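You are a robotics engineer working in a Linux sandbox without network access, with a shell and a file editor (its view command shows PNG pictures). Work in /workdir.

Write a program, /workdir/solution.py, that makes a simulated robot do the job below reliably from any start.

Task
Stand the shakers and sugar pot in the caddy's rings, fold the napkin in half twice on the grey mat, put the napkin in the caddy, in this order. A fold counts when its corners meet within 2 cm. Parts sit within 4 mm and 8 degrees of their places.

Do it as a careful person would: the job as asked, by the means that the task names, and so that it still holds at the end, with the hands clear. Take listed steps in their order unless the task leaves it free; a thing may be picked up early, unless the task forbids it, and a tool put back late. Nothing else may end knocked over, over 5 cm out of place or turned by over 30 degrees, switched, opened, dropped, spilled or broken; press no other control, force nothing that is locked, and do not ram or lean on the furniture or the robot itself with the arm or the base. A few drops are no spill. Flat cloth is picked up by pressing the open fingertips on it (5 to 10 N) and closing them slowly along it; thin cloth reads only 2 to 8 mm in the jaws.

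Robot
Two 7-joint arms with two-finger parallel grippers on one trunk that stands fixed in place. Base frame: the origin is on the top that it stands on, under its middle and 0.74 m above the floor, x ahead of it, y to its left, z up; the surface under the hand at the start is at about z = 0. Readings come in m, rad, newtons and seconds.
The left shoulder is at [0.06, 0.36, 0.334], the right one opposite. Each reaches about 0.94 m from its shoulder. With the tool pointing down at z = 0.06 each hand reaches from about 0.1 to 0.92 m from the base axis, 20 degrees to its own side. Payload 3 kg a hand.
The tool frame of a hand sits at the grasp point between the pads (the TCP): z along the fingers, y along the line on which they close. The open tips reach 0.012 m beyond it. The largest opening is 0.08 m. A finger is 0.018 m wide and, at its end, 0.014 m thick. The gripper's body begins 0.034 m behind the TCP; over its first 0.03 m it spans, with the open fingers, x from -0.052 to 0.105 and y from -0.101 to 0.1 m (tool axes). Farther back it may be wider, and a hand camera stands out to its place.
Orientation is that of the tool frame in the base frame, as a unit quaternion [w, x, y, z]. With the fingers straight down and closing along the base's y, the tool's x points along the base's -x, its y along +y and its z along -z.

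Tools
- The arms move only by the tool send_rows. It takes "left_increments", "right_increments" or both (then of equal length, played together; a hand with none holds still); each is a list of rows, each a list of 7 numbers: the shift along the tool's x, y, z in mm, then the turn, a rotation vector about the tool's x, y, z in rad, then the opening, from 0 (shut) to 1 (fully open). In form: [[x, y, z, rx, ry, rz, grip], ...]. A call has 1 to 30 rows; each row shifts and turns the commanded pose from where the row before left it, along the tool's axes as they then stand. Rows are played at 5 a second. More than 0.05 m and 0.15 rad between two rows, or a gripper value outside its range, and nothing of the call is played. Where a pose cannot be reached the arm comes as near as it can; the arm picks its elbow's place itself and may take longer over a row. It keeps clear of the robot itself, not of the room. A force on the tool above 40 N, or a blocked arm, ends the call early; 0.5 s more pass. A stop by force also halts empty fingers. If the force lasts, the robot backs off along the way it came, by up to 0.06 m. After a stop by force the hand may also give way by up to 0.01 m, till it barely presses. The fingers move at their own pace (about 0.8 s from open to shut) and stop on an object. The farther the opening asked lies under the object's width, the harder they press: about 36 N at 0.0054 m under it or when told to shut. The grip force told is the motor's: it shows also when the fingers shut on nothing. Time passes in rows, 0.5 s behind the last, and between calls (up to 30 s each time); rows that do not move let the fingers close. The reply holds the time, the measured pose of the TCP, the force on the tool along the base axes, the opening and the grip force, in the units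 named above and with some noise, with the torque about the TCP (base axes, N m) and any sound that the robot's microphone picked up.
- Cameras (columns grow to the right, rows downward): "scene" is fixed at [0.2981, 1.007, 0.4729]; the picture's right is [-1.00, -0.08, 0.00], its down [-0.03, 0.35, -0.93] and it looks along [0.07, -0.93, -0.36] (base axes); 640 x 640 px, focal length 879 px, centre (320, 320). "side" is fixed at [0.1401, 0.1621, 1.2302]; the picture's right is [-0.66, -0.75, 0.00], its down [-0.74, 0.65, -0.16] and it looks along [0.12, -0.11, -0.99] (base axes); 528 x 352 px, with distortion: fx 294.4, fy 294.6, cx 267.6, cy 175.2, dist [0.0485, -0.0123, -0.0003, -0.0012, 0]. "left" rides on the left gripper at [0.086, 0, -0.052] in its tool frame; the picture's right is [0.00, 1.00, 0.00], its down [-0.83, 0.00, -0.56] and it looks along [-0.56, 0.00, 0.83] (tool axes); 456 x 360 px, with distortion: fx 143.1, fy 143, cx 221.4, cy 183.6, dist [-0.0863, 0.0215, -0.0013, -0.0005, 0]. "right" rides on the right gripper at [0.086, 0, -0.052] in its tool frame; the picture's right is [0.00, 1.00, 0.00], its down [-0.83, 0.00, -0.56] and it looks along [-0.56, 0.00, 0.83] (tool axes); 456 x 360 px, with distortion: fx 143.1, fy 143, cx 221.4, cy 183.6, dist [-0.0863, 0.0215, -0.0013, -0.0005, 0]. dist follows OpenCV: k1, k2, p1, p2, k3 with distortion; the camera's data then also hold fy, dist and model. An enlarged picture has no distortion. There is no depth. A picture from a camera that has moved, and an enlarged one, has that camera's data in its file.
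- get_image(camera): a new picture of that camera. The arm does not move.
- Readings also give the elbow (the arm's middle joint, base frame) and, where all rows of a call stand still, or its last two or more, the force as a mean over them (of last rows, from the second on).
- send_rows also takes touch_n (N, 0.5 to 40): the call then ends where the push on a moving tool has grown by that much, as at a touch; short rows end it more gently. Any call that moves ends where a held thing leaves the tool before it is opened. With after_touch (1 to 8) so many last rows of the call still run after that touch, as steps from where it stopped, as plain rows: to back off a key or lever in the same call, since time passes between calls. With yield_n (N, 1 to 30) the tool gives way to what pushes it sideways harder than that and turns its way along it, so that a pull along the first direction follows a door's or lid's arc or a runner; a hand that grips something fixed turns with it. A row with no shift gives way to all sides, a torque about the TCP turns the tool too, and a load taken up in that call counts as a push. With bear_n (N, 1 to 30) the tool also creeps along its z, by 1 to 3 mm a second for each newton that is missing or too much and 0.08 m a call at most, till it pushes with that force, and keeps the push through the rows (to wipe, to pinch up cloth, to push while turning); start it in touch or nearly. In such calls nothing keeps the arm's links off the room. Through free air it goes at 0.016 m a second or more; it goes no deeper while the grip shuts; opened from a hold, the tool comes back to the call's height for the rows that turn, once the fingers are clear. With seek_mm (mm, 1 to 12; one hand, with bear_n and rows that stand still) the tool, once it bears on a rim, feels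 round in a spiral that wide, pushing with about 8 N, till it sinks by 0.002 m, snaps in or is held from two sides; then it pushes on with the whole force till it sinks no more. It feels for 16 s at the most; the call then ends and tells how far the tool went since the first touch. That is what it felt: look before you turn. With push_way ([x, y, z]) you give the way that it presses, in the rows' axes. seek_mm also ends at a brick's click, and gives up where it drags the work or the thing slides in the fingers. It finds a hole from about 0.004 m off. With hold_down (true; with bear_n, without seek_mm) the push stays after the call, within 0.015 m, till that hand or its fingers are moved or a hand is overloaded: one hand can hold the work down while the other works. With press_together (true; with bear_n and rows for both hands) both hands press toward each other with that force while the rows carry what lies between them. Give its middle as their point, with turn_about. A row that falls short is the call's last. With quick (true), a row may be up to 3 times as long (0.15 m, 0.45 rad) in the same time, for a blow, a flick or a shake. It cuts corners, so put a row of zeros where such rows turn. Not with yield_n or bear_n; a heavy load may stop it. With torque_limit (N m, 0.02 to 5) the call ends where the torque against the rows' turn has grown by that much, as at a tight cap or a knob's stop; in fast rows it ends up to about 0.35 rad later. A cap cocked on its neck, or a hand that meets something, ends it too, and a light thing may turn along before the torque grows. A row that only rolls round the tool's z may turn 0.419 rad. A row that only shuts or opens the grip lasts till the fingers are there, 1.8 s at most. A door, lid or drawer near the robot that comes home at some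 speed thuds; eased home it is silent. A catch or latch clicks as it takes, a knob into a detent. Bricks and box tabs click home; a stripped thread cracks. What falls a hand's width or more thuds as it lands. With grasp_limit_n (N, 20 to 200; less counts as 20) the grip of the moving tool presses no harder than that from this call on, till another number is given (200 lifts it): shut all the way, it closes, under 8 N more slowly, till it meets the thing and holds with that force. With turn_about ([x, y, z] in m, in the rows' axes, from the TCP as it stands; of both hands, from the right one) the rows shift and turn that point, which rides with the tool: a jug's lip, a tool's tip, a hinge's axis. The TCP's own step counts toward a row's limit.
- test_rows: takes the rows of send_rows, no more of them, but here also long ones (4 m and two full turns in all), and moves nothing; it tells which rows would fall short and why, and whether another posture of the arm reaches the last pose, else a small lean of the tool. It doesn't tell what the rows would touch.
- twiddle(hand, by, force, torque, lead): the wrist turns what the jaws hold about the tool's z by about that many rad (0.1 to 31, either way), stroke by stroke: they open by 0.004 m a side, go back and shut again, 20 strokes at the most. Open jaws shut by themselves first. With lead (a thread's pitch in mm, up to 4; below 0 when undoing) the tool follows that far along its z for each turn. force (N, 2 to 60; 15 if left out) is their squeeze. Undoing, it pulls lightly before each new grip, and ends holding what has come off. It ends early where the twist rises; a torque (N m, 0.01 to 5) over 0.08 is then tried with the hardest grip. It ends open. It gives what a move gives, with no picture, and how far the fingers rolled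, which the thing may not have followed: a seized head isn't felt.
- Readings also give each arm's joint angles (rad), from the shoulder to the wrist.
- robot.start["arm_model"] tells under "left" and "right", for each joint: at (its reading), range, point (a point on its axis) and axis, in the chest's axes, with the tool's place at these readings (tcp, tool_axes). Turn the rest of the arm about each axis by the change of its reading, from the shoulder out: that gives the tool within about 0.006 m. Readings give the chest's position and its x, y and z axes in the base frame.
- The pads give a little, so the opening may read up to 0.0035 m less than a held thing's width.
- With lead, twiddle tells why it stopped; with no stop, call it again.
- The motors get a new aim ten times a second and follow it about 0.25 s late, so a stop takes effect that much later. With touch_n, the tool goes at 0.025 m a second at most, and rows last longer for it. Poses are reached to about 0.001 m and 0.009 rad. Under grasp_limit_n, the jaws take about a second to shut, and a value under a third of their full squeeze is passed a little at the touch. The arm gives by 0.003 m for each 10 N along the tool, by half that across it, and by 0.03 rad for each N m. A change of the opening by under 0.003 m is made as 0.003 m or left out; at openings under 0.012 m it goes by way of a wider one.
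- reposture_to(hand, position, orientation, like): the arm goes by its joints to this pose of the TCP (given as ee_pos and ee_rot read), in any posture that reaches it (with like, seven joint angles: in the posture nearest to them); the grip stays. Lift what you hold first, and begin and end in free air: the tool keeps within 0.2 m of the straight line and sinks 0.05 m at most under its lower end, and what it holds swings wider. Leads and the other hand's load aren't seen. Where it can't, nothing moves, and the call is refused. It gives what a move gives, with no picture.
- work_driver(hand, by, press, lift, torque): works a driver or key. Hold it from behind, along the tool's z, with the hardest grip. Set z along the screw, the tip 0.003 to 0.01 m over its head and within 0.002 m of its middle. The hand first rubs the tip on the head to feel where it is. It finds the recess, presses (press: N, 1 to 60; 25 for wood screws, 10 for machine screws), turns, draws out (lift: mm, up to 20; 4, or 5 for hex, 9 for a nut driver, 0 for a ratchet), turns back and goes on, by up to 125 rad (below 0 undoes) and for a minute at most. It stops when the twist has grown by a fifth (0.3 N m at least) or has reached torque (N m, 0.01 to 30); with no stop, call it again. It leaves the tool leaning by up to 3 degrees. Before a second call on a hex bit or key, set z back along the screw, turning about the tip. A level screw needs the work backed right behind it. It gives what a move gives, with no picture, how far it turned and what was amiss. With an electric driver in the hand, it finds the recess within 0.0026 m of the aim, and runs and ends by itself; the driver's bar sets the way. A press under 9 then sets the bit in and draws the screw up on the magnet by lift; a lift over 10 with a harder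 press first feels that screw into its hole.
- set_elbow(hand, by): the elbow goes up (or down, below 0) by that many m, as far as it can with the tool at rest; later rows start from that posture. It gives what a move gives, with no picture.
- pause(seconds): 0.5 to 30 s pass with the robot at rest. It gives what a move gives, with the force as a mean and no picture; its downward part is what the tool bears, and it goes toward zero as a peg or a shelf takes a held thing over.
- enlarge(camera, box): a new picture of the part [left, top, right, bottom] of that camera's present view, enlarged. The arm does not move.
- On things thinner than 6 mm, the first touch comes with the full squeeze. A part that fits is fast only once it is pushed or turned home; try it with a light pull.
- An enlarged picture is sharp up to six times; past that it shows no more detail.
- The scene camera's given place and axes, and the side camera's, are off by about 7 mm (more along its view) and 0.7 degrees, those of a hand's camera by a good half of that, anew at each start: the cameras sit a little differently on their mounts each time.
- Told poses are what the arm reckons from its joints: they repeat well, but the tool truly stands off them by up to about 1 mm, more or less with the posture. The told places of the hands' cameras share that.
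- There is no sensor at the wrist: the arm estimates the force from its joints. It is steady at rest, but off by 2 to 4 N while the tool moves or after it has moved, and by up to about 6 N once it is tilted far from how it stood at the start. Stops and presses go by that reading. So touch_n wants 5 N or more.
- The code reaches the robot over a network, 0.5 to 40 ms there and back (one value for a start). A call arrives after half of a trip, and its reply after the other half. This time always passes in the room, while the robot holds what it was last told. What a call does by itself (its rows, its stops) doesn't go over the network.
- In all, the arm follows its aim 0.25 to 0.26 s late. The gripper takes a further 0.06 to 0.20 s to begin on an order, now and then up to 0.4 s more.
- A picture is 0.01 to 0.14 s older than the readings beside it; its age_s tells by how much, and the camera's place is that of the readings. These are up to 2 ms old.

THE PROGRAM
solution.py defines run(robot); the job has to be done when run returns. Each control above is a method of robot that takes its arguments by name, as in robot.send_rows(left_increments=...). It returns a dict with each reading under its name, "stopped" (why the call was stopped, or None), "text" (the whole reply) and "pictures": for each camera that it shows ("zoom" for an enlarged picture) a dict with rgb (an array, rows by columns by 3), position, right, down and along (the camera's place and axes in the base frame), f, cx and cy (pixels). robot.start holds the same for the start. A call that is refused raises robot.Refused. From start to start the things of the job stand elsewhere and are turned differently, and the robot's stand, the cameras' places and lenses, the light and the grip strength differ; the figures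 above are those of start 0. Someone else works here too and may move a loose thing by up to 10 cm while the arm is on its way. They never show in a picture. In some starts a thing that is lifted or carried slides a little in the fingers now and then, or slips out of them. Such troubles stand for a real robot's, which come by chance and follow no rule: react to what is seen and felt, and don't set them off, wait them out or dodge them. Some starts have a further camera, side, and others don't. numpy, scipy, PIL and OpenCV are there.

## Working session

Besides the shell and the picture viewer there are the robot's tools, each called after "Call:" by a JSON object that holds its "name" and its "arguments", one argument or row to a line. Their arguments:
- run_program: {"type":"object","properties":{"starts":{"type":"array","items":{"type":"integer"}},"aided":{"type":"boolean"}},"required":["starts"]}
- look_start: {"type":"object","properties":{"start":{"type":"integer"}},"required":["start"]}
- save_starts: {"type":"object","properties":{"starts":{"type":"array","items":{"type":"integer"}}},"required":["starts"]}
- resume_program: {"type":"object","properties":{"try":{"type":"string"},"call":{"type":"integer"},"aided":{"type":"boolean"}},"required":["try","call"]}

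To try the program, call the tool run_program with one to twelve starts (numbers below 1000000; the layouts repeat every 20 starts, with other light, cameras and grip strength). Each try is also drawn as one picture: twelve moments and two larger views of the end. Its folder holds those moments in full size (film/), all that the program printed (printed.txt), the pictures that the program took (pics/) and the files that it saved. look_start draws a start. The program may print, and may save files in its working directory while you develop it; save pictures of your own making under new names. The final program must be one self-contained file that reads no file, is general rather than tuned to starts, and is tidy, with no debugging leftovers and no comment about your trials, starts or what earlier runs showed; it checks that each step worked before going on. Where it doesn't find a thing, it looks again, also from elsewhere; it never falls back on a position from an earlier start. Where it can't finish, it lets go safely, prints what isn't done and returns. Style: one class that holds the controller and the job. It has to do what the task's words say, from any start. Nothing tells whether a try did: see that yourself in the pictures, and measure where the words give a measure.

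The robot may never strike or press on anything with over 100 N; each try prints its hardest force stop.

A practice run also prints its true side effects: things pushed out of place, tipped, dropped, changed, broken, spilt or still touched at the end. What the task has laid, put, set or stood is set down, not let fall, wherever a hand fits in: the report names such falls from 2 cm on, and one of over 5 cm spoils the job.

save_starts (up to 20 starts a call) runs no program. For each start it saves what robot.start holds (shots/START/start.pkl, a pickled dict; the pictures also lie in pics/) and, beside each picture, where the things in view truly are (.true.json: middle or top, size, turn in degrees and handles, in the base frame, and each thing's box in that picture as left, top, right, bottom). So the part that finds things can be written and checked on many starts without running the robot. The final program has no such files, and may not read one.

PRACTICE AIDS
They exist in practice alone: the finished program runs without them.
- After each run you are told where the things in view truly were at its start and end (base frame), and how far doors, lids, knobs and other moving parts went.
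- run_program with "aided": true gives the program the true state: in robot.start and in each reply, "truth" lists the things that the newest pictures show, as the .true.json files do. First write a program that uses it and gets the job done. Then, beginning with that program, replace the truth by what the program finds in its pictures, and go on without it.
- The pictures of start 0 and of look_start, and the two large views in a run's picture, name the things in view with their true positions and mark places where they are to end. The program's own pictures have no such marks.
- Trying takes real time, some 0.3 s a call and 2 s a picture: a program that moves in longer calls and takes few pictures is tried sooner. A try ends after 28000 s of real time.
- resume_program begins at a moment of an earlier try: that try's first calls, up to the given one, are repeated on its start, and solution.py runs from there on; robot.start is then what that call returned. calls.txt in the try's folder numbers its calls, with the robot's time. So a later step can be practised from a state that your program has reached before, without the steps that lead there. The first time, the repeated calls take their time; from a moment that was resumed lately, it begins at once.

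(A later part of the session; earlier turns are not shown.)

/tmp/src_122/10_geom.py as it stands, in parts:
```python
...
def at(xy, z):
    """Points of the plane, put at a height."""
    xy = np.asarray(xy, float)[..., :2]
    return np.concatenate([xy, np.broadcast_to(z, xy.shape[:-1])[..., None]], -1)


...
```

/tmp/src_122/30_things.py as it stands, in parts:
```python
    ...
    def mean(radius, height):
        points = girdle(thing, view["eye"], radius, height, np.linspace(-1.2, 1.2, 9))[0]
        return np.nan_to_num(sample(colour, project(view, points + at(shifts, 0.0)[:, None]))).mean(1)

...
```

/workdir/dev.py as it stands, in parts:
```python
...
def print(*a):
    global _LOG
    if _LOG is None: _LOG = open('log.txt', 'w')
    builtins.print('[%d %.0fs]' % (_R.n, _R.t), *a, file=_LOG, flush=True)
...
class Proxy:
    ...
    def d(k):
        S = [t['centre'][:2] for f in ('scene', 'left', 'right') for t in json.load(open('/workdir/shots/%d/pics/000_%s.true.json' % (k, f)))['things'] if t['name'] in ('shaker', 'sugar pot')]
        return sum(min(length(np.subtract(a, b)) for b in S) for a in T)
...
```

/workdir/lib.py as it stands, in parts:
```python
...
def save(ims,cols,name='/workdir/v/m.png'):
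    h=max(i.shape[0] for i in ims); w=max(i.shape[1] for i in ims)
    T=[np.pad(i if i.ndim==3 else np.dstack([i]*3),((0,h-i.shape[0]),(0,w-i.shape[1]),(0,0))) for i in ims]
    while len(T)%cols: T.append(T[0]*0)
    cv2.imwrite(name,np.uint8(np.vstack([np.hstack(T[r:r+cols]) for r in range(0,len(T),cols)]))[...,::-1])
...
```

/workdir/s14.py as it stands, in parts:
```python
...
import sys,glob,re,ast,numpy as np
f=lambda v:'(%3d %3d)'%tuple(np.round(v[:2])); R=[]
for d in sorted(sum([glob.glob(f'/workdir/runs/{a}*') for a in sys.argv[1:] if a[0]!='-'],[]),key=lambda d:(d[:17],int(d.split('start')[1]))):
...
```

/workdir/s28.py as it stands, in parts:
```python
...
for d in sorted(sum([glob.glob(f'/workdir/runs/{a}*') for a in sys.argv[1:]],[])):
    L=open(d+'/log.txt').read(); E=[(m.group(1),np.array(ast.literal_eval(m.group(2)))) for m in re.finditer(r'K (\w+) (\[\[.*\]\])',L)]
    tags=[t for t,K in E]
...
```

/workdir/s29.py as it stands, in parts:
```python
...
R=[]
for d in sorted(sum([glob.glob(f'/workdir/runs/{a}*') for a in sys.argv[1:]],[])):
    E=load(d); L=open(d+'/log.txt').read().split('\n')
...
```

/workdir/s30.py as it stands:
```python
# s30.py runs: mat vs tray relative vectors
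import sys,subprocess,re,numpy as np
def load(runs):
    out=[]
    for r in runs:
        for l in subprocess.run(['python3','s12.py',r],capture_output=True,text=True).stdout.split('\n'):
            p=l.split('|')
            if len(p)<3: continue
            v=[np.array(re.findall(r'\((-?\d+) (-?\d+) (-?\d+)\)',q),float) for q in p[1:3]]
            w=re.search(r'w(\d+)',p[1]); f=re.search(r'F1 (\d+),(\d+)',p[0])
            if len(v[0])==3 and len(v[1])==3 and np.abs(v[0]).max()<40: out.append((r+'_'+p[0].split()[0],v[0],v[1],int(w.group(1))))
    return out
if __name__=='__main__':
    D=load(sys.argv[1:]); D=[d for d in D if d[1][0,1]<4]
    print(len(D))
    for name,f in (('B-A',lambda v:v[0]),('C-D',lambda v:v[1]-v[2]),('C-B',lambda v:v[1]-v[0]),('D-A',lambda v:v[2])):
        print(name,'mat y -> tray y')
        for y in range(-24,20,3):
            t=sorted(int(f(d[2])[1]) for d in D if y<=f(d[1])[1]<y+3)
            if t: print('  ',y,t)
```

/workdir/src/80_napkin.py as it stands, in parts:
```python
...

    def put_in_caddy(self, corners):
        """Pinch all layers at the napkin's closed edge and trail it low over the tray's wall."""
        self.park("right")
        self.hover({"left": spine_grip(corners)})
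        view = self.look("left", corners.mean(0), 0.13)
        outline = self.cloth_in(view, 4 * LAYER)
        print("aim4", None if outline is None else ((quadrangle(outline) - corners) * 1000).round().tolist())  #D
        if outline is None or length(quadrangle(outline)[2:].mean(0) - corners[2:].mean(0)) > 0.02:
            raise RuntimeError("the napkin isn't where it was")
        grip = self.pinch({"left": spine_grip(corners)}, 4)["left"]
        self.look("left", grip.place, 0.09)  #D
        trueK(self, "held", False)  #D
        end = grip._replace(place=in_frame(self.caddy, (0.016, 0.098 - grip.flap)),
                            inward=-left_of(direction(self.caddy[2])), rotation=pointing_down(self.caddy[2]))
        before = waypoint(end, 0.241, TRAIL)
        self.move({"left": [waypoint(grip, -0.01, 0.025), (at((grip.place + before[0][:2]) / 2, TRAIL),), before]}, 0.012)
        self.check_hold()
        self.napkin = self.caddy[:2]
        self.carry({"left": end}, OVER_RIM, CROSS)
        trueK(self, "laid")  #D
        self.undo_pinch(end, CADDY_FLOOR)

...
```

Call:
{"name": "run_program", "arguments": {
  "starts": [40,41,42,43,44,45,46,47,48,49,50,51],
  "aided": true
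}}

```text
start 40: the program ran to its end; ended at 257 s after 121 calls; force stops 0; side effects: none; picture: runs/141_start40/film.png
truly, at the start (base frame, m): shaker middle [0.137, 0.21, 0.037], turned 102.0 degrees; shaker middle [0.464, 0.287, 0.037], turned 108.0 degrees; sugar pot middle [0.249, 0.316, 0.037], turned 91.0 degrees; napkin middle [0.276, 0.108, 0.014], its own corners [[0.219, 0.187, 0.001], [0.19, 0.031, 0.001], [0.351, 0.022, 0.001], [0.353, 0.205, 0.001]], 30% lying open; grey mat top [0.4, -0.285, 0.0], turned 90.0 degrees; caddy top [0.575, 0.125, 0.005], turned 90.0 degrees; caddy middle [0.544, 0.125, 0.013], turned 90.0 degrees
truly, at the end (base frame, m): shaker middle [0.137, 0.21, 0.037], turned 102.0 degrees; shaker middle [0.464, 0.287, 0.037], turned 108.0 degrees; sugar pot middle [0.249, 0.316, 0.037], turned 91.0 degrees; napkin middle [0.572, 0.129, 0.011], its own corners [[0.494, 0.041, 0.006], [0.508, 0.043, 0.006], [0.502, 0.044, 0.022], [0.497, 0.039, 0.006]], 23% lying open; grey mat top [0.4, -0.285, 0.0], turned 90.0 degrees; caddy top [0.575, 0.125, 0.005], turned 90.0 degrees; caddy middle [0.544, 0.125, 0.013], turned 90.0 degrees

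start 41: the program ran to its end; ended at 250 s after 120 calls; force stops 0; side effects: none; picture: runs/141_start41/film.png
truly, at the start (base frame, m): shaker middle [0.232, 0.28, 0.037], turned 112.0 degrees; shaker middle [0.421, 0.312, 0.037], turned 122.0 degrees; sugar pot middle [0.34, 0.346, 0.037], turned 117.0 degrees; napkin middle [0.276, 0.108, 0.014], its own corners [[0.219, 0.187, 0.001], [0.19, 0.031, 0.001], [0.351, 0.022, 0.001], [0.353, 0.205, 0.001]], 30% lying open; grey mat top [0.4, -0.285, 0.0], turned 90.0 degrees; caddy top [0.575, 0.125, 0.005], turned 90.0 degrees; caddy middle [0.544, 0.125, 0.013], turned 90.0 degrees
truly, at the end (base frame, m): shaker middle [0.232, 0.28, 0.037], turned 112.0 degrees; shaker middle [0.421, 0.312, 0.037], turned 122.0 degrees; sugar pot middle [0.34, 0.346, 0.037], turned 117.0 degrees; napkin middle [0.575, 0.122, 0.011], its own corners [[0.513, 0.038, 0.006], [0.518, 0.025, 0.006], [0.502, 0.038, 0.013], [0.5, 0.04, 0.011]], 25% lying open; grey mat top [0.4, -0.285, 0.0], turned 90.0 degrees; caddy top [0.575, 0.125, 0.005], turned 90.0 degrees; caddy middle [0.544, 0.125, 0.013], turned 90.0 degrees

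start 42: the program ran to its end; ended at 261 s after 121 calls; force stops 0; side effects: none; picture: runs/141_start42/film.png
truly, at the start (base frame, m): shaker middle [0.093, 0.122, 0.037], turned 121.0 degrees; shaker middle [0.362, 0.236, 0.037], turned 91.0 degrees; sugar pot middle [0.284, 0.255, 0.037], turned 125.0 degrees; napkin middle [0.276, 0.108, 0.014], its own corners [[0.219, 0.187, 0.001], [0.19, 0.031, 0.001], [0.351, 0.022, 0.001], [0.353, 0.205, 0.001]], 30% lying open; grey mat top [0.4, -0.285, 0.0], turned 90.0 degrees; caddy top [0.575, 0.125, 0.005], turned 90.0 degrees; caddy middle [0.544, 0.125, 0.013], turned 90.0 degrees
truly, at the end (base frame, m): shaker middle [0.093, 0.122, 0.037], turned 121.0 degrees; shaker middle [0.362, 0.236, 0.037], turned 91.0 degrees; sugar pot middle [0.284, 0.255, 0.037], turned 125.0 degrees; napkin middle [0.574, 0.127, 0.011], its own corners [[0.497, 0.038, 0.006], [0.509, 0.04, 0.006], [0.501, 0.044, 0.021], [0.498, 0.041, 0.007]], 24% lying open; grey mat top [0.4, -0.285, 0.0], turned 90.0 degrees; caddy top [0.575, 0.125, 0.005], turned 90.0 degrees; caddy middle [0.544, 0.125, 0.013], turned 90.0 degrees

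start 43: the program ran to its end; ended at 260 s after 123 calls; force stops 0; side effects: none; picture: runs/141_start43/film.png
truly, at the start (base frame, m): shaker middle [0.132, 0.166, 0.037], turned 78.0 degrees; shaker middle [0.346, 0.255, 0.037], turned 122.0 degrees; sugar pot middle [0.369, 0.358, 0.037], turned 122.0 degrees; napkin middle [0.276, 0.108, 0.014], its own corners [[0.219, 0.187, 0.001], [0.19, 0.031, 0.001], [0.351, 0.022, 0.001], [0.353, 0.205, 0.001]], 30% lying open; grey mat top [0.4, -0.285, 0.0], turned 90.0 degrees; caddy top [0.575, 0.125, 0.005], turned 90.0 degrees; caddy middle [0.544, 0.125, 0.013], turned 90.0 degrees
truly, at the end (base frame, m): shaker middle [0.132, 0.166, 0.037], turned 78.0 degrees; shaker middle [0.346, 0.255, 0.037], turned 122.0 degrees; sugar pot middle [0.369, 0.358, 0.037], turned 122.0 degrees; napkin middle [0.574, 0.112, 0.011], its own corners [[0.503, 0.028, 0.006], [0.515, 0.028, 0.006], [0.499, 0.027, 0.016], [0.491, 0.02, 0.006]], 24% lying open; grey mat top [0.4, -0.285, 0.0], turned 90.0 degrees; caddy top [0.575, 0.125, 0.005], turned 90.0 degrees; caddy middle [0.544, 0.125, 0.013], turned 90.0 degrees

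start 44: the program ran to its end; ended at 236 s after 113 calls; force stops 0; side effects: none; picture: runs/141_start44/film.png
truly, at the start (base frame, m): shaker middle [0.144, 0.21, 0.037], turned 123.0 degrees; shaker middle [0.272, 0.238, 0.037], turned 83.0 degrees; sugar pot middle [0.324, 0.335, 0.037], turned 128.0 degrees; napkin middle [0.276, 0.108, 0.014], its own corners [[0.219, 0.187, 0.001], [0.19, 0.031, 0.001], [0.351, 0.022, 0.001], [0.353, 0.205, 0.001]], 30% lying open; grey mat top [0.4, -0.285, 0.0], turned 90.0 degrees; caddy top [0.575, 0.125, 0.005], turned 90.0 degrees; caddy middle [0.544, 0.125, 0.013], turned 90.0 degrees
truly, at the end (base frame, m): shaker middle [0.144, 0.21, 0.037], turned 123.0 degrees; shaker middle [0.272, 0.238, 0.037], turned 83.0 degrees; sugar pot middle [0.324, 0.335, 0.037], turned 128.0 degrees; napkin middle [0.578, 0.121, 0.01], its own corners [[0.517, 0.022, 0.007], [0.52, 0.021, 0.006], [0.535, 0.032, 0.019], [0.516, 0.028, 0.008]], 26% lying open; grey mat top [0.4, -0.285, 0.0], turned 90.0 degrees; caddy top [0.575, 0.125, 0.005], turned 90.0 degrees; caddy middle [0.544, 0.125, 0.013], turned 90.0 degrees

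start 45: the program ran to its end; ended at 258 s after 120 calls; force stops 0; side effects: none; picture: runs/141_start45/film.png
truly, at the start (base frame, m): shaker middle [0.239, 0.242, 0.037], turned 112.0 degrees; shaker middle [0.349, 0.246, 0.037], turned 105.0 degrees; sugar pot middle [0.331, 0.344, 0.037], turned 70.0 degrees; napkin middle [0.276, 0.108, 0.014], its own corners [[0.219, 0.187, 0.001], [0.19, 0.031, 0.001], [0.351, 0.022, 0.001], [0.353, 0.205, 0.001]], 30% lying open; grey mat top [0.4, -0.285, 0.0], turned 90.0 degrees; caddy top [0.575, 0.125, 0.005], turned 90.0 degrees; caddy middle [0.544, 0.125, 0.013], turned 90.0 degrees
truly, at the end (base frame, m): shaker middle [0.239, 0.242, 0.037], turned 112.0 degrees; shaker middle [0.349, 0.246, 0.037], turned 105.0 degrees; sugar pot middle [0.331, 0.344, 0.037], turned 70.0 degrees; napkin middle [0.569, 0.125, 0.012], its own corners [[0.477, 0.052, 0.006], [0.498, 0.042, 0.006], [0.494, 0.046, 0.014], [0.481, 0.046, 0.007]], 24% lying open; grey mat top [0.4, -0.285, 0.0], turned 90.0 degrees; caddy top [0.575, 0.125, 0.005], turned 90.0 degrees; caddy middle [0.544, 0.125, 0.013], turned 90.0 degrees

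start 46: the program ran to its end; ended at 246 s after 113 calls; force stops 0; side effects: none; picture: runs/141_start46/film.png
truly, at the start (base frame, m): shaker middle [0.125, 0.162, 0.037], turned 93.0 degrees; shaker middle [0.314, 0.233, 0.037], turned 103.0 degrees; sugar pot middle [0.402, 0.348, 0.037], turned 111.0 degrees; napkin middle [0.276, 0.108, 0.014], its own corners [[0.219, 0.187, 0.001], [0.19, 0.031, 0.001], [0.351, 0.022, 0.001], [0.353, 0.205, 0.001]], 30% lying open; grey mat top [0.4, -0.285, 0.0], turned 90.0 degrees; caddy top [0.575, 0.125, 0.005], turned 90.0 degrees; caddy middle [0.544, 0.125, 0.013], turned 90.0 degrees
truly, at the end (base frame, m): shaker middle [0.125, 0.162, 0.037], turned 93.0 degrees; shaker middle [0.314, 0.233, 0.037], turned 103.0 degrees; sugar pot middle [0.402, 0.348, 0.037], turned 111.0 degrees; napkin middle [0.572, 0.126, 0.011], its own corners [[0.492, 0.04, 0.006], [0.506, 0.043, 0.006], [0.499, 0.043, 0.02], [0.495, 0.037, 0.006]], 24% lying open; grey mat top [0.4, -0.285, 0.0], turned 90.0 degrees; caddy top [0.575, 0.125, 0.005], turned 90.0 degrees; caddy middle [0.544, 0.125, 0.013], turned 90.0 degrees

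start 47: the program ran to its end; ended at 247 s after 120 calls; force stops 0; side effects: none; picture: runs/141_start47/film.png
truly, at the start (base frame, m): shaker middle [0.125, 0.198, 0.037], turned 65.0 degrees; shaker middle [0.417, 0.291, 0.037], turned 123.0 degrees; sugar pot middle [0.284, 0.267, 0.037], turned 100.0 degrees; napkin middle [0.276, 0.108, 0.014], its own corners [[0.219, 0.187, 0.001], [0.19, 0.031, 0.001], [0.351, 0.022, 0.001], [0.353, 0.205, 0.001]], 30% lying open; grey mat top [0.4, -0.285, 0.0], turned 90.0 degrees; caddy top [0.575, 0.125, 0.005], turned 90.0 degrees; caddy middle [0.544, 0.125, 0.013], turned 90.0 degrees
truly, at the end (base frame, m): shaker middle [0.125, 0.198, 0.037], turned 65.0 degrees; shaker middle [0.417, 0.291, 0.037], turned 123.0 degrees; sugar pot middle [0.284, 0.267, 0.037], turned 100.0 degrees; napkin middle [0.568, 0.127, 0.014], its own corners [[0.479, 0.067, 0.006], [0.497, 0.072, 0.007], [0.478, 0.066, 0.007], [0.476, 0.067, 0.006]], 22% lying open; grey mat top [0.4, -0.285, 0.0], turned 90.0 degrees; caddy top [0.575, 0.125, 0.005], turned 90.0 degrees; caddy middle [0.544, 0.125, 0.013], turned 90.0 degrees

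start 48: the program ran to its end; ended at 252 s after 122 calls; force stops 0; side effects: none; picture: runs/141_start48/film.png
truly, at the start (base frame, m): shaker middle [0.129, 0.158, 0.037], turned 82.0 degrees; shaker middle [0.293, 0.255, 0.037], turned 126.0 degrees; sugar pot middle [0.411, 0.356, 0.037], turned 107.0 degrees; napkin middle [0.276, 0.108, 0.014], its own corners [[0.219, 0.187, 0.001], [0.19, 0.031, 0.001], [0.351, 0.022, 0.001], [0.353, 0.205, 0.001]], 30% lying open; grey mat top [0.4, -0.285, 0.0], turned 90.0 degrees; caddy top [0.575, 0.125, 0.005], turned 90.0 degrees; caddy middle [0.544, 0.125, 0.013], turned 90.0 degrees
truly, at the end (base frame, m): shaker middle [0.129, 0.158, 0.037], turned 82.0 degrees; shaker middle [0.293, 0.255, 0.037], turned 126.0 degrees; sugar pot middle [0.411, 0.356, 0.037], turned 107.0 degrees; napkin middle [0.579, 0.127, 0.011], its own corners [[0.504, 0.044, 0.006], [0.52, 0.044, 0.006], [0.495, 0.051, 0.009], [0.488, 0.045, 0.011]], 25% lying open; grey mat top [0.4, -0.285, 0.0], turned 90.0 degrees; caddy top [0.575, 0.125, 0.005], turned 90.0 degrees; caddy middle [0.544, 0.125, 0.013], turned 90.0 degrees

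start 49: the program ran to its end; ended at 256 s after 121 calls; force stops 0; side effects: none; picture: runs/141_start49/film.png
truly, at the start (base frame, m): shaker middle [0.17, 0.244, 0.037], turned 77.0 degrees; shaker middle [0.234, 0.257, 0.037], turned 87.0 degrees; sugar pot middle [0.266, 0.326, 0.037], turned 115.0 degrees; napkin middle [0.276, 0.108, 0.014], its own corners [[0.219, 0.187, 0.001], [0.19, 0.031, 0.001], [0.351, 0.022, 0.001], [0.353, 0.205, 0.001]], 30% lying open; grey mat top [0.4, -0.285, 0.0], turned 90.0 degrees; caddy top [0.575, 0.125, 0.005], turned 90.0 degrees; caddy middle [0.544, 0.125, 0.013], turned 90.0 degrees
truly, at the end (base frame, m): shaker middle [0.17, 0.244, 0.037], turned 77.0 degrees; shaker middle [0.234, 0.257, 0.037], turned 87.0 degrees; sugar pot middle [0.266, 0.326, 0.037], turned 115.0 degrees; napkin middle [0.57, 0.124, 0.011], its own corners [[0.493, 0.038, 0.006], [0.508, 0.04, 0.006], [0.502, 0.037, 0.017], [0.495, 0.028, 0.006]], 24% lying open; grey mat top [0.4, -0.285, 0.0], turned 90.0 degrees; caddy top [0.575, 0.125, 0.005], turned 90.0 degrees; caddy middle [0.544, 0.125, 0.013], turned 90.0 degrees

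start 50: the program ran to its end; ended at 258 s after 123 calls; force stops 0; side effects: none; picture: runs/141_start50/film.png
truly, at the start (base frame, m): shaker middle [0.123, 0.161, 0.037], turned 78.0 degrees; shaker middle [0.362, 0.247, 0.037], turned 99.0 degrees; sugar pot middle [0.377, 0.341, 0.037], turned 104.0 degrees; napkin middle [0.276, 0.108, 0.014], its own corners [[0.219, 0.187, 0.001], [0.19, 0.031, 0.001], [0.351, 0.022, 0.001], [0.353, 0.205, 0.001]], 30% lying open; grey mat top [0.4, -0.285, 0.0], turned 90.0 degrees; caddy top [0.575, 0.125, 0.005], turned 90.0 degrees; caddy middle [0.544, 0.125, 0.013], turned 90.0 degrees
truly, at the end (base frame, m): shaker middle [0.123, 0.161, 0.037], turned 78.0 degrees; shaker middle [0.362, 0.247, 0.037], turned 99.0 degrees; sugar pot middle [0.377, 0.341, 0.037], turned 104.0 degrees; napkin middle [0.572, 0.125, 0.011], its own corners [[0.497, 0.036, 0.006], [0.511, 0.037, 0.006], [0.503, 0.035, 0.017], [0.502, 0.029, 0.006]], 24% lying open; grey mat top [0.4, -0.285, 0.0], turned 90.0 degrees; caddy top [0.575, 0.125, 0.005], turned 90.0 degrees; caddy middle [0.544, 0.125, 0.013], turned 90.0 degrees

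start 51: the program ran to its end; ended at 253 s after 120 calls; force stops 0; side effects: none; picture: runs/141_start51/film.png
truly, at the start (base frame, m): shaker middle [0.244, 0.311, 0.037], turned 69.0 degrees; shaker middle [0.311, 0.247, 0.037], turned 105.0 degrees; sugar pot middle [0.321, 0.332, 0.037], turned 118.0 degrees; napkin middle [0.276, 0.108, 0.014], its own corners [[0.219, 0.187, 0.001], [0.19, 0.031, 0.001], [0.351, 0.022, 0.001], [0.353, 0.205, 0.001]], 30% lying open; grey mat top [0.4, -0.285, 0.0], turned 90.0 degrees; caddy top [0.575, 0.125, 0.005], turned 90.0 degrees; caddy middle [0.544, 0.125, 0.013], turned 90.0 degrees
truly, at the end (base frame, m): shaker middle [0.244, 0.311, 0.037], turned 69.0 degrees; shaker middle [0.311, 0.247, 0.037], turned 105.0 degrees; sugar pot middle [0.321, 0.332, 0.037], turned 118.0 degrees; napkin middle [0.568, 0.123, 0.011], its own corners [[0.491, 0.038, 0.006], [0.51, 0.027, 0.006], [0.484, 0.054, 0.018], [0.483, 0.041, 0.006]], 26% lying open; grey mat top [0.4, -0.285, 0.0], turned 90.0 degrees; caddy top [0.575, 0.125, 0.005], turned 90.0 degrees; caddy middle [0.544, 0.125, 0.013], turned 90.0 degrees
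```

```bash
cd /workdir; python3 s12.py 141; for d in runs/141*; do echo -n "${d:14} "; grep -h "K hung\|K unfurled\|K hung2\|K mid" $d/log.txt | head -4 | sed 's/.*K \([a-z0-9]*\) .*gaps \[[0-9]*, [0-9]*, [0-9]*, \([0-9]*\).*/\1 \2/' | tr '\n' ' '; grep -h "w slid" $d/log.txt | cut -d']' -f2-; done; python3 ov.py 6 0.0009 seen2:0 '141_start*'
```

```text
40 0: n3 F1 14,17 |(-10 -8 0)(-7 -14 0)(3 -9 17) 21 w62 |(-14 -2 0)(-11 -4 0)(-6 1 16) 18
41 1: n3 F1 12,12 |(-8 -10 0)(-17 -6 6)(-8 -10 5) 19 w23 |(-5 13 0)(-18 15 5)(-16 13 7) 23
42 0: n3 F1 14,15 |(-9 -10 0)(-8 -10 1)(2 -7 16) 19 w47 |(-12 -2 0)(-11 1 1)(-8 4 15) 17
43 1: n3 F1 13,19 |(-8 -8 0)(-19 -20 0)(-14 -12 10) 27 w28 |(-12 0 0)(-24 -8 0)(-16 -1 10) 25
44 0: n2 F1 13,13 |(-2 -12 1)(-6 -9 2)(5 -12 13) 18 w26 |(-3 1 1)(-4 7 2)(15 11 13) 23
45 1: n3 F1 17,15 |(-12 -14 0)(-9 -17 1)(9 -17 12) 24 w23 |(-21 10 0)(-17 4 1)(-4 4 8) 23
46 0: n2 F1 12,15 |(-11 -4 0)(-9 -8 0)(2 -8 16) 21 w30 |(-14 -3 0)(-11 -6 0)(-7 0 14) 15
47 1: n3 F1 13,14 |(-11 -10 0)(-8 -12 1)(-8 -14 1) 16 w27 |(-18 -5 -1)(-21 -5 -1)(-19 -6 0) 21
48 0: n3 F1 14,14 |(-11 -10 0)(-22 -14 6)(-14 -4 4) 26 w31 |(-16 0 0)(-32 1 5)(-25 7 3) 32
49 1: n3 F1 19,14 |(-9 -18 0)(-8 -29 0)(5 -20 14) 30 w41 |(-15 -2 0)(-13 -12 0)(-6 -3 11) 17
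50 0: n3 F1 13,13 T |(-9 -11 0)(-6 -17 0)(-2 -13 14) 19 w40 |(-14 -1 0)(-9 -8 0)(-8 -2 11) 14 T1  it found no way there; nothing moved
51 1: n3 F1 16,14 |(-5 -15 0)(-9 -19 0)(-1 -13 14) 21 w30 |(-19 11 0)(-27 14 0)(-26 27 12) 39
40 hung 284 unfurled 334 hung2 307 mid 334  w slid [-2.3 -1. ]
41 hung 287 unfurled 335 hung2 290 mid 335  w slid [-8.3  0.7]
42 hung 291 unfurled 335 hung2 305 mid 336  w slid [-2.4 -0.8]
43 hung 292 unfurled 335 hung2 324 mid 335  w slid [-1.4 -1.2]
44 hung 282 unfurled 256 hung2 279 mid 336  w slid [-1.  -0.4]
45 hung 282 unfurled 336 hung2 309 mid 336  w slid [-24.4   4.3]
46 hung 278 unfurled 334 hung2 300 mid 335  w slid [-3.4 -1.9]
47 hung 283 unfurled 335 hung2 300 mid 336  w slid [-9.6 -0.1]
48 hung 277 unfurled 255 hung2 293 mid 336  w slid [-6.2 -1.1]
49 hung 299 unfurled 336 hung2 316 mid 335  w slid [-1.1 -1.1]
50 hung 270 unfurled 335 hung2 295 mid 336  w slid [-2.3 -0.2]
51 hung 284 unfurled 336 hung2 283 mid 337  w slid [-1.9 -1.7]
```

View /workdir/v/m.png

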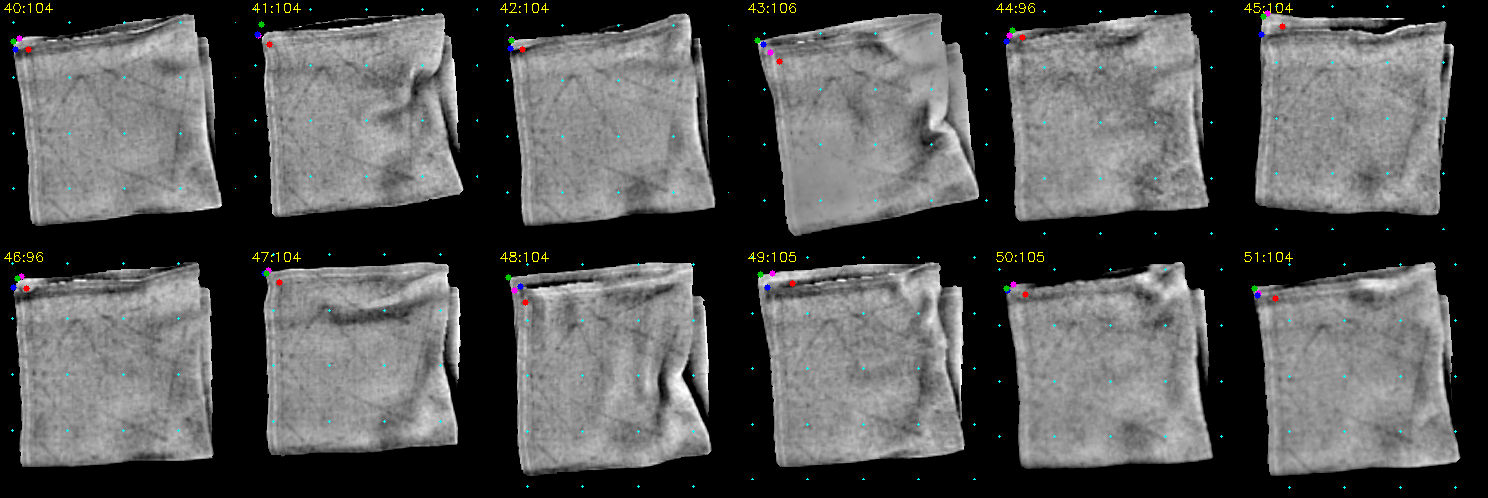

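```bash
cd /workdir && cat > s31.py <<'EOF'
from s30 import *
D=load(sys.argv[1:]); D=[d for d in D if d[1][0,1]<4]
sp=lambda v:np.linalg.norm(np.vstack([v,[0,0,0]])[:,None]-np.vstack([v,[0,0,0]]),axis=2).max()
for lo,hi in ((0,25),(25,28),(28,29),(29,33),(33,38),(38,50),(50,200)):
    S=[d for d in D if lo<=d[3]<hi]
    print(lo,hi,len(S),'mat',np.round(np.median([sp(d[1]) for d in S])),'tray',sorted(int(sp(d[2])) for d in S),'dD',np.round(np.mean([d[2][2]-d[1][2] for d in S],0)),'dB',np.round(np.mean([d[2][0]-d[1][0] for d in S],0)))
print([(d[0],d[3],int(sp(d[2]))) for d in D if d[0][:3] in ('140','141')])
EOF
python3 s31.py 131 132 133 135 136 137 138 139 140 141; cat sn.py
```

```text
0 25 6 mat 24.0 tray [18, 23, 23, 25, 33, 36] dD [-9. 18. -3.] dB [-3. 14.  0.]
25 28 10 mat 20.0 tray [15, 16, 16, 17, 21, 21, 22, 23, 27, 41] dD [-4. 16. -1.] dB [-4. 10.  1.]
28 29 19 mat 22.0 tray [14, 15, 16, 17, 18, 19, 20, 20, 22, 23, 25, 25, 27, 28, 30, 32, 33, 43, 56] dD [-11.  16.  -3.] dB [-5. 10.  0.]
29 33 26 mat 18.0 tray [13, 14, 14, 15, 15, 16, 17, 17, 18, 18, 18, 19, 19, 19, 20, 20, 21, 24, 24, 25, 26, 27, 31, 32, 39, 39] dD [-8. 10. -2.] dB [-5.  7. -0.]
33 38 17 mat 17.0 tray [12, 13, 14, 14, 14, 15, 16, 17, 17, 19, 19, 20, 21, 21, 26, 27, 30] dD [-6.  9. -2.] dB [-3.  6. -0.]
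38 50 18 mat 19.0 tray [11, 12, 13, 14, 14, 14, 14, 14, 15, 15, 16, 16, 17, 17, 20, 21, 29, 32] dD [-6. 12. -2.] dB [-4.  8. -0.]
50 200 10 mat 20.0 tray [10, 17, 17, 17, 18, 18, 19, 27, 30, 33] dD [-9. 12. -1.] dB [-4.  9.  0.]
[('140_40', 28, 32), ('140_41', 94, 33), ('140_42', 37, 14), ('140_44', 31, 27), ('140_45', 59, 17), ('140_46', 43, 14), ('140_47', 28, 30), ('140_48', 28, 33), ('140_49', 38, 16), ('140_50', 53, 27), ('140_51', 28, 23), ('141_40', 62, 18), ('141_41', 23, 23), ('141_42', 47, 17), ('141_43', 28, 25), ('141_44', 26, 23), ('141_45', 23, 23), ('141_46', 30, 15), ('141_47', 27, 21), ('141_48', 31, 32), ('141_49', 41, 17), ('141_50', 40, 14), ('141_51', 30, 39)]
from lib import *
import re
# sn.py cols size pattern runs : raw pictures whose log line matches
cols,size=int(sys.argv[1]),int(sys.argv[2]); ims=[]
for run in sorted(sum([glob.glob('/workdir/runs/'+a) for a in sys.argv[4:]],[]),key=lambda d:(d[:17],int(d.split('start')[1]))):
    for l in open(run+'/log.txt'):
        if '   pic ' in l and re.search(sys.argv[3],l):
            n=int(re.match(r'\[(\d+)',l).group(1)); im=pickle.load(open(run+'/p%03d.pkl'%n,'rb'))['rgb']
            im=cv2.resize(np.uint8(im),None,fx=size/im.shape[1],fy=size/im.shape[1],interpolation=cv2.INTER_AREA); cv2.putText(im,run.split('start')[1]+':%d'%n,(3,14),0,.5,(255,0,0)); ims.append(im)
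save(ims,cols)
```

```bash
cd /workdir && cat > s32.py <<'EOF'
from lib import *
import re
from s30 import load
D=sorted(load(sys.argv[3:]),key=lambda d:d[3]); ims=[]; size=int(sys.argv[2])
for name,m,t,w in D:
    run='/workdir/runs/'+name.replace('_','_start'); ns=[int(re.match(r'\[(\d+)',l).group(1)) for l in open(run+'/log.txt') if 'pic left' in l and 'put_in_caddy' in l]
    im=pickle.load(open(run+'/p%03d.pkl'%ns[-1],'rb'))['rgb']; im=cv2.resize(np.uint8(im),None,fx=size/im.shape[1],fy=size/im.shape[1],interpolation=cv2.INTER_AREA)
    g=np.float32(im).mean(2); g=cv2.createCLAHE(3.0,(3,3)).apply(np.uint8(g)); im=np.dstack([g]*3)
    cv2.putText(im,'%s w%d B%d D%d'%(name,w,(t-m)[0,1],(t-m)[2,1]),(3,14),0,.5,(255,0,0),2); ims.append(im)
save(ims,int(sys.argv[1]))
EOF
python3 s32.py 4 400 141
```

```text
(no output)
```

View /workdir/v/m.png

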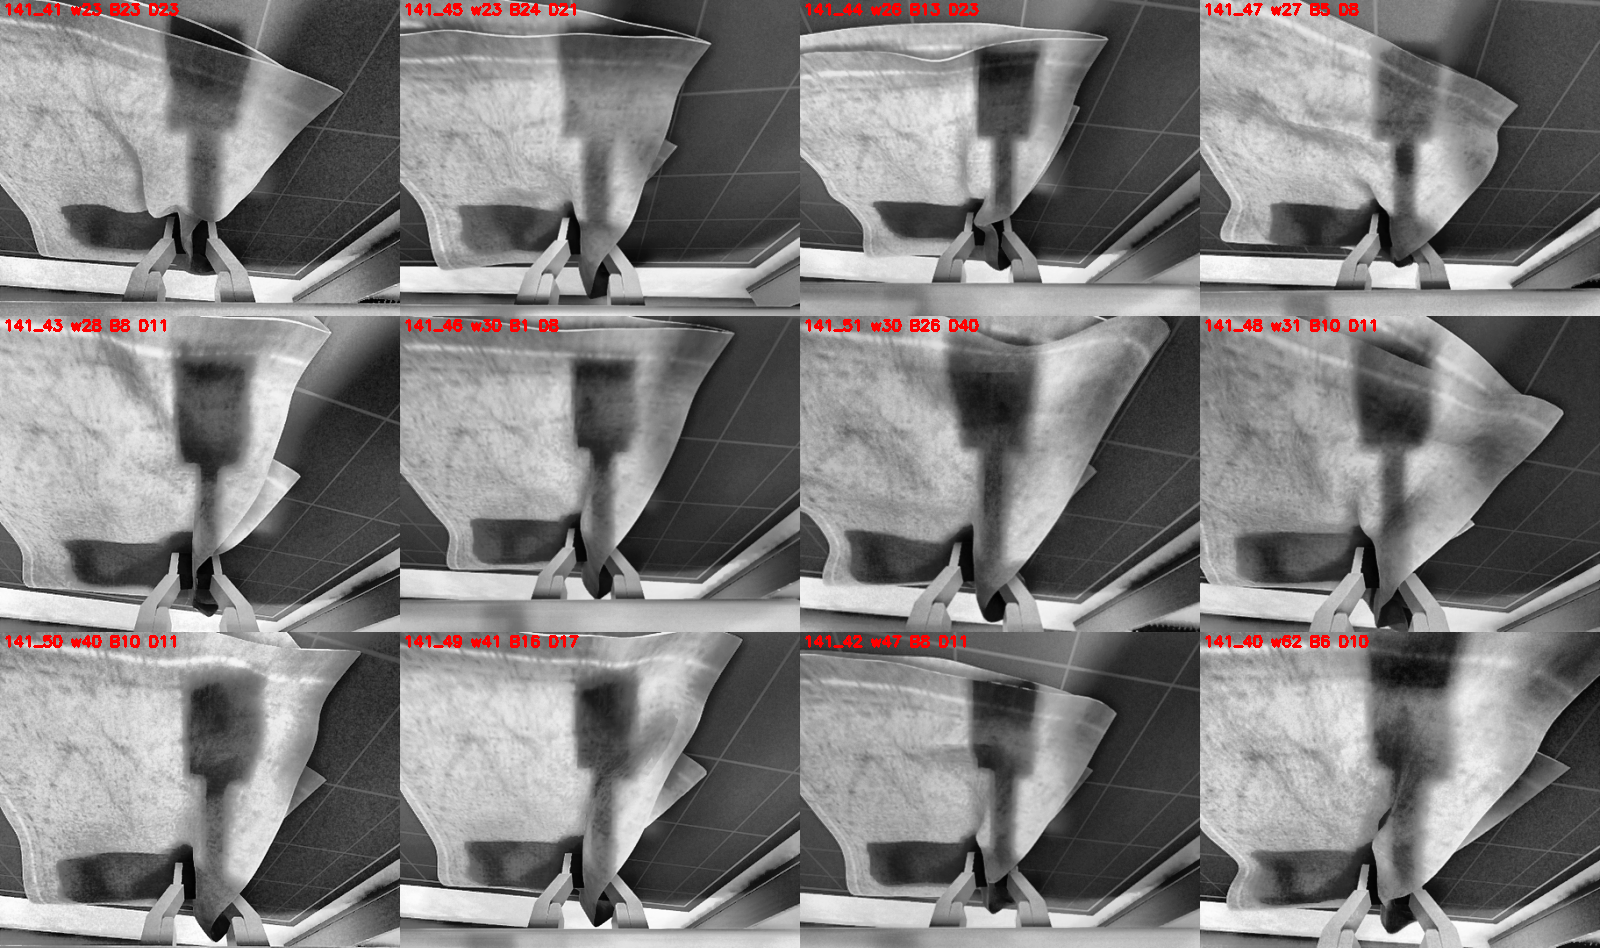

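```bash
cd /workdir && python3 ov.py 8 0.0011 seen1:0,seen1:1 141_start41 141_start43 141_start48 141_start40 141_start42 141_start46 141_start49 141_start45
```

```text
(no output)
```

View /workdir/v/m.png

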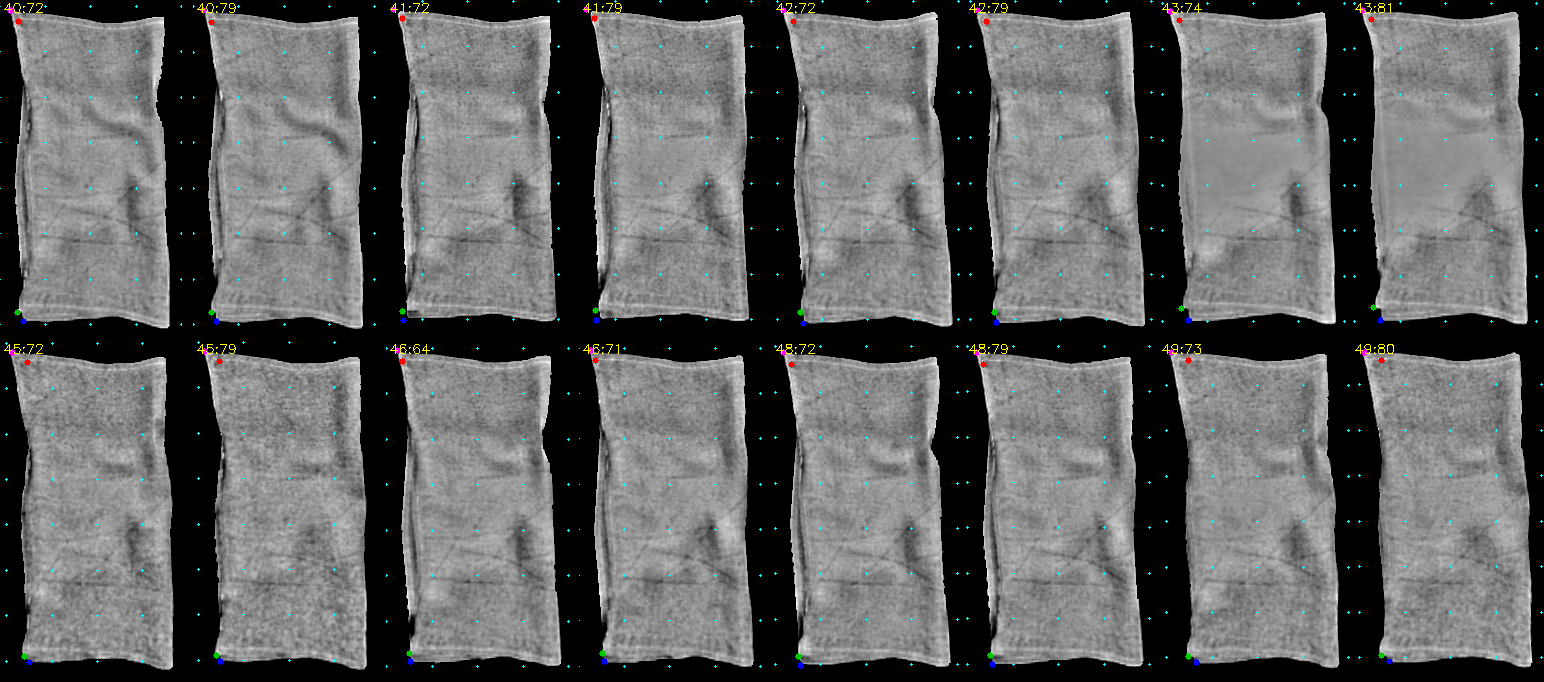

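```bash
cd /workdir && cat > s33.py <<'EOF'
# s33.py runs: fold 2 budget in the world frame: A,B,C,D relative to where A was at the last look
import sys,glob,re,ast,numpy as np
f=lambda v:'(%3d %3d %2d)'%tuple(np.round(v)) if len(v)==3 else '(%3d %3d)'%tuple(np.round(v))
rows=[]
for d in sorted(sum([glob.glob(f'/workdir/runs/{a}*') for a in sys.argv[1:]],[]),key=lambda d:(d[:17],int(d.split('start')[1]))):
    L=open(d+'/log.txt').read(); E=[(m.group(1),np.array(ast.literal_eval(m.group(2)))) for m in re.finditer(r'K (\w+) (\[\[.*\]\])',L)]
    tags=[t for t,K in E]
    if 'ld' not in tags or 'seen2' not in tags: continue
    j=tags.index('seen2'); ld,laid,end=E[j-2][1],E[j-1][1],E[j][1]; mid=[K for t,K in E[:j] if t=='mid'][-1]
    if tags[j-2]!='ld' or ld[1,0]>480 or ld[1,1]<ld[0,1]-3: continue
    W=[ast.literal_eval(m) for m in re.findall(r'w pinch (\[.*\])',L)]; W=[w for w in W if len(w)==2][-1]
    o=ld[1]; at=re.findall(r'w at \[(.*?)\] \[(.*?)\]',L)[-1]; aim=np.array(at[1].split(),float)-o[:2]
    sp=np.linalg.norm(end[:,None]-end,axis=2).max()
    rows.append((sp,'%-7s %2d w%2d,%2d slid%s aim%s | laid A%s C%s D%s | end A%s B%s C%s D%s'%(d[14:].replace('start',''),sp,W[0]*1e4,W[1]*1e4,f((ld-mid)[1,:2]),f(aim),f(laid[1,:2]-o[:2]),f(laid[3]-o),f(laid[2]-o),f((end[1]-o)[:2]),f((end[0]-o)[:2]),f(end[3]-o),f(end[2]-o))))
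for r in sorted(rows): print(r[1])
EOF
python3 s33.py 138 139 140 141
```

```text
138_45  12 w23,35 slid( -8   0) aim( -6  -5) | laid A(  0   0) C( 31  20 36) D( 31   7 21) | end A(  3   0) B( -5  -4) C( -9   0  1) D( -3  -8  8)
140_45  14 w49,28 slid( -1   0) aim(-10  -6) | laid A(  0   0) C( 21  16 37) D( 39   9  8) | end A(  4   2) B( -5  -9) C( -8  -2  1) D( -1  -3 11)
138_44  14 w31,86 slid( -2   0) aim( -7  -5) | laid A(  0   0) C( 31   8 35) D( 37   2 14) | end A(  5   3) B( -3  -4) C( -2  -2  3) D( 10  -7  5)
140_40  14 w31,28 slid(  0   0) aim( -8  -5) | laid A(  4   0) C( 25   1 35) D( 40   2  8) | end A(  6   2) B( -2  -6) C(  0  -2  2) D(  6  -5 13)
140_42  15 w32,23 slid(  0   0) aim(-10  -5) | laid A( -1   0) C( 26   1 39) D( 40   6 11) | end A(  2   3) B( -9  -2) C(-11  -1  1) D( -2  -2 13)
140_46  15 w30,22 slid(  0   0) aim( -7  -5) | laid A( -1  -1) C( 24  -1 39) D( 42   6 12) | end A(  3   4) B( -6  -5) C( -8  -5  1) D( -1  -2 14)
139_48  15 w31,25 slid(  0   0) aim( -9  -5) | laid A( -1   1) C( 25  -3 39) D( 42   2 12) | end A(  2   5) B( -8  -1) C( -9  -4  0) D( -1  -5 12)
141_47  16 w27,27 slid( -9  -1) aim( -7  -4) | laid A( -2   0) C( 35  -3 19) D( 31   2 17) | end A( -3   2) B(-14  -8) C(-11 -10  1) D(-11 -12  1)
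138_49  16 w32,26 slid(  0  -1) aim(-10  -5) | laid A(  0   1) C( 26   4 38) D( 33  -4 10) | end A(  4   3) B( -6   1) C( -9  -3  0) D( -2  -5 13)
139_41  16 w32,40 slid( -1   0) aim( -9  -3) | laid A( -1   0) C( 33  -3 15) D( 28   1 10) | end A(  4   4) B( -6  -3) C( -4  -8  8) D(  6  -3 12)
140_47  16 w27,23 slid(  0   0) aim(-10  -3) | laid A(  0   0) C( 23   4 36) D( 35   2  9) | end A(  3   4) B( -5   1) C(-11   0  1) D( -1  -2 14)
138_46  16 w37,25 slid(  0   0) aim( -8  -4) | laid A( -3   2) C( 28  -2 38) D( 41   2 11) | end A(  3   1) B( -8  -3) C( -4  -7  1) D(  2  -7 13)
140_41  17 w36,28 slid(  0   0) aim(-10  -2) | laid A(  2  -4) C( 26   9 36) D( 36   6  8) | end A(  5  -2) B( -3  -8) C(-10   6  1) D( -2  -2 13)
140_44  17 w36,26 slid(-10  -1) aim( -8  -5) | laid A(  0  -2) C( 27   3 36) D( 35   2 12) | end A(  4   1) B( -9  -6) C(-13  -2  0) D(  0  -1 11)
138_48  17 w31,36 slid( -1   0) aim(-11  -4) | laid A(  0   1) C( 28   3 25) D( 40   4 11) | end A(  5   1) B( -6  -2) C( -1  -3  4) D(  7  -8 12)
139_45  17 w28,23 slid(  0   0) aim( -9  -5) | laid A(  0   0) C( 24  -2 38) D( 43  10 11) | end A(  4   3) B( -5  -3) C(-10  -5  0) D( -3   2 15)
141_44  18 w31,26 slid(  0   0) aim( -2  -5) | laid A(  0   1) C( 31  -1 37) D( 45  -2 10) | end A(  4   1) B(  2 -11) C( -2  -8  2) D(  9 -11 13)
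138_42  18 w30,23 slid(  0   0) aim( -8  -5) | laid A( -7  -1) C( 22  -2 35) D( 35  -4  9) | end A( -2   1) B(-13  -4) C(-13  -5  1) D(  0  -6 13)
138_50  18 w31,28 slid(  0   0) aim(-12  -4) | laid A( -2   0) C( 19  -3 39) D( 38   3 10) | end A(  1   3) B(-10  -2) C(-12  -7  0) D( -1  -9 14)
141_41  19 w36,30 slid( -6   0) aim( -5  -2) | laid A(  3  -2) C( 38   1 24) D( 30   2 19) | end A(  9  -4) B(  1 -14) C( -8 -10  6) D(  1 -14  5)
140_49  19 w32,26 slid(  0   0) aim( -9  -7) | laid A(  0   0) C( 23  -5 39) D( 40   2 11) | end A(  4   3) B( -6 -10) C( -8 -12  0) D(  0  -7 13)
141_50  19 w25,25 slid(  0   0) aim(-11  -5) | laid A(  4  -2) C( 10  -8 31) D( 35  -6  8) | end A(  6   0) B( -3 -11) C(  0 -17  0) D(  4 -13 14)
141_42  19 w32,23 slid(  0   0) aim( -8  -5) | laid A( -1  -4) C( 23  -4 37) D( 40   0  9) | end A(  4  -3) B( -5 -13) C( -4 -13  1) D(  6 -10 16)
138_47  19 w34,28 slid(  0   0) aim( -9  -4) | laid A( -1   0) C( 26   5 30) D( 37  -2  7) | end A(  3   1) B( -5 -10) C( -7  -9  0) D(  7 -15 11)
138_43  19 w28,25 slid( -5   0) aim( -7  -2) | laid A( -2   2) C( 18  -2 37) D( 41  -2 11) | end A(  2   4) B( -9  -3) C( -4 -11  0) D(  3  -8 15)
138_51  20 w32,73 slid(  0   0) aim( -7  -7) | laid A(  0   0) C( 24   0 25) D( 33  -3  7) | end A(  5   4) B( -1  -4) C( -7 -11  5) D(  6 -10 15)
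141_46  21 w37,25 slid( -1   0) aim( -8  -3) | laid A( -2   2) C( 26  -2 38) D( 38  -2 11) | end A(  2   2) B( -9  -2) C( -7  -6  0) D(  4  -6 16)
141_51  21 w27,25 slid(  0   0) aim( -6 -11) | laid A(  0   0) C( 24 -11 38) D( 45   2 11) | end A(  4   2) B( -1 -13) C( -5 -17  0) D(  3 -11 14)
141_40  21 w31,28 slid(  0   0) aim(-10  -3) | laid A(  5  -1) C( 16  -6 35) D( 33  -4  8) | end A(  6   2) B( -4  -6) C( -1 -12  0) D(  9  -7 17)
140_51  22 w32,34 slid(-11  -2) aim( -9  -7) | laid A( -2   1) C( 31  -4 18) D( 27   0  8) | end A(  2   0) B(-11  -9) C(-11  -9 11) D(  8  -9 12)
139_44  23 w31,23 slid(  0   0) aim( -6  -9) | laid A( -1   0) C( 22 -11 38) D( 43  -7 10) | end A(  3   1) B( -3 -13) C( -5 -20  0) D(  3 -17 15)
140_48  23 w25,25 slid(-13  -5) aim(-11  -3) | laid A(  2  -1) C( 25  10 39) D( 33   8 13) | end A(  8   1) B( -7  -5) C(-11  -4  0) D(  9   0 12)
138_41  24 w34,28 slid(-23  -1) aim( -6   2) | laid A(  3   0) C( 30  10 36) D( 41   5 14) | end A(  4   2) B(-12   0) C(-16  12  0) D(  3   5 13)
141_45  24 w28,28 slid(-21   2) aim( -3 -11) | laid A( -2   1) C( 23  -9 38) D( 42 -10 12) | end A(  3   3) B( -9 -11) C( -6 -14  1) D( 12 -14 12)
140_50  24 w31,31 slid( -1   0) aim( -8  -3) | laid A(  1   0) C( 16  24 39) D( 38   7  9) | end A(  5   2) B( -1  -3) C(-15   6  0) D( -1  -1 19)
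139_49  26 w32,41 slid(  0   0) aim( -1  -8) | laid A( -5   2) C( 41   3  3) D( 49 -12  9) | end A(  1   1) B(  5  -9) C(  2  -6 12) D(-15 -19  2)
139_46  26 w35,30 slid(-11  -1) aim(  1  -5) | laid A( -7   1) C( 38  23 27) D( 38   4 17) | end A( -2   3) B( -5   2) C( -5  15  3) D(  8  -8  2)
141_48  26 w31,25 slid( -4  -1) aim( -9  -5) | laid A(  1  -3) C( 32  -2 19) D( 27   5 17) | end A(  0   1) B(-11  -9) C(-22 -13  6) D(-14  -3  4)
141_43  27 w32,25 slid(  0   0) aim( -6  -4) | laid A( -1   2) C( 26 -10 36) D( 44   2  9) | end A(  4   3) B( -4  -5) C(-15 -17  0) D(-10  -9 10)
141_49  30 w28,23 slid(  0   0) aim( -7 -14) | laid A( -7   3) C( 23 -19 37) D( 37 -12  8) | end A( -1   4) B(-10 -14) C( -9 -25  0) D(  4 -16 14)
138_40  33 w40,34 slid( -1   0) aim( -2  -8) | laid A( -1   1) C( 35  18 26) D( 30 -13  4) | end A(  0   0) B(  7 -12) C(-15  -3  4) D(  8 -27  8)
139_50  50 w31,22 slid(  0   0) aim(  8 -31) | laid A( -2   0) C( 31 -22 51) D( 57 -22 10) | end A(  3   2) B(  6 -30) C( -7 -47  0) D(  5 -40 11)
139_40  79 w19,25 slid(  0   0) aim(-11  -5) | laid A(  0   0) C( 14  -2 39) D( 38   1 11) | end A( -3   6) B(-14  -2) C(-14 -20  0) D( 54  21  5)
```

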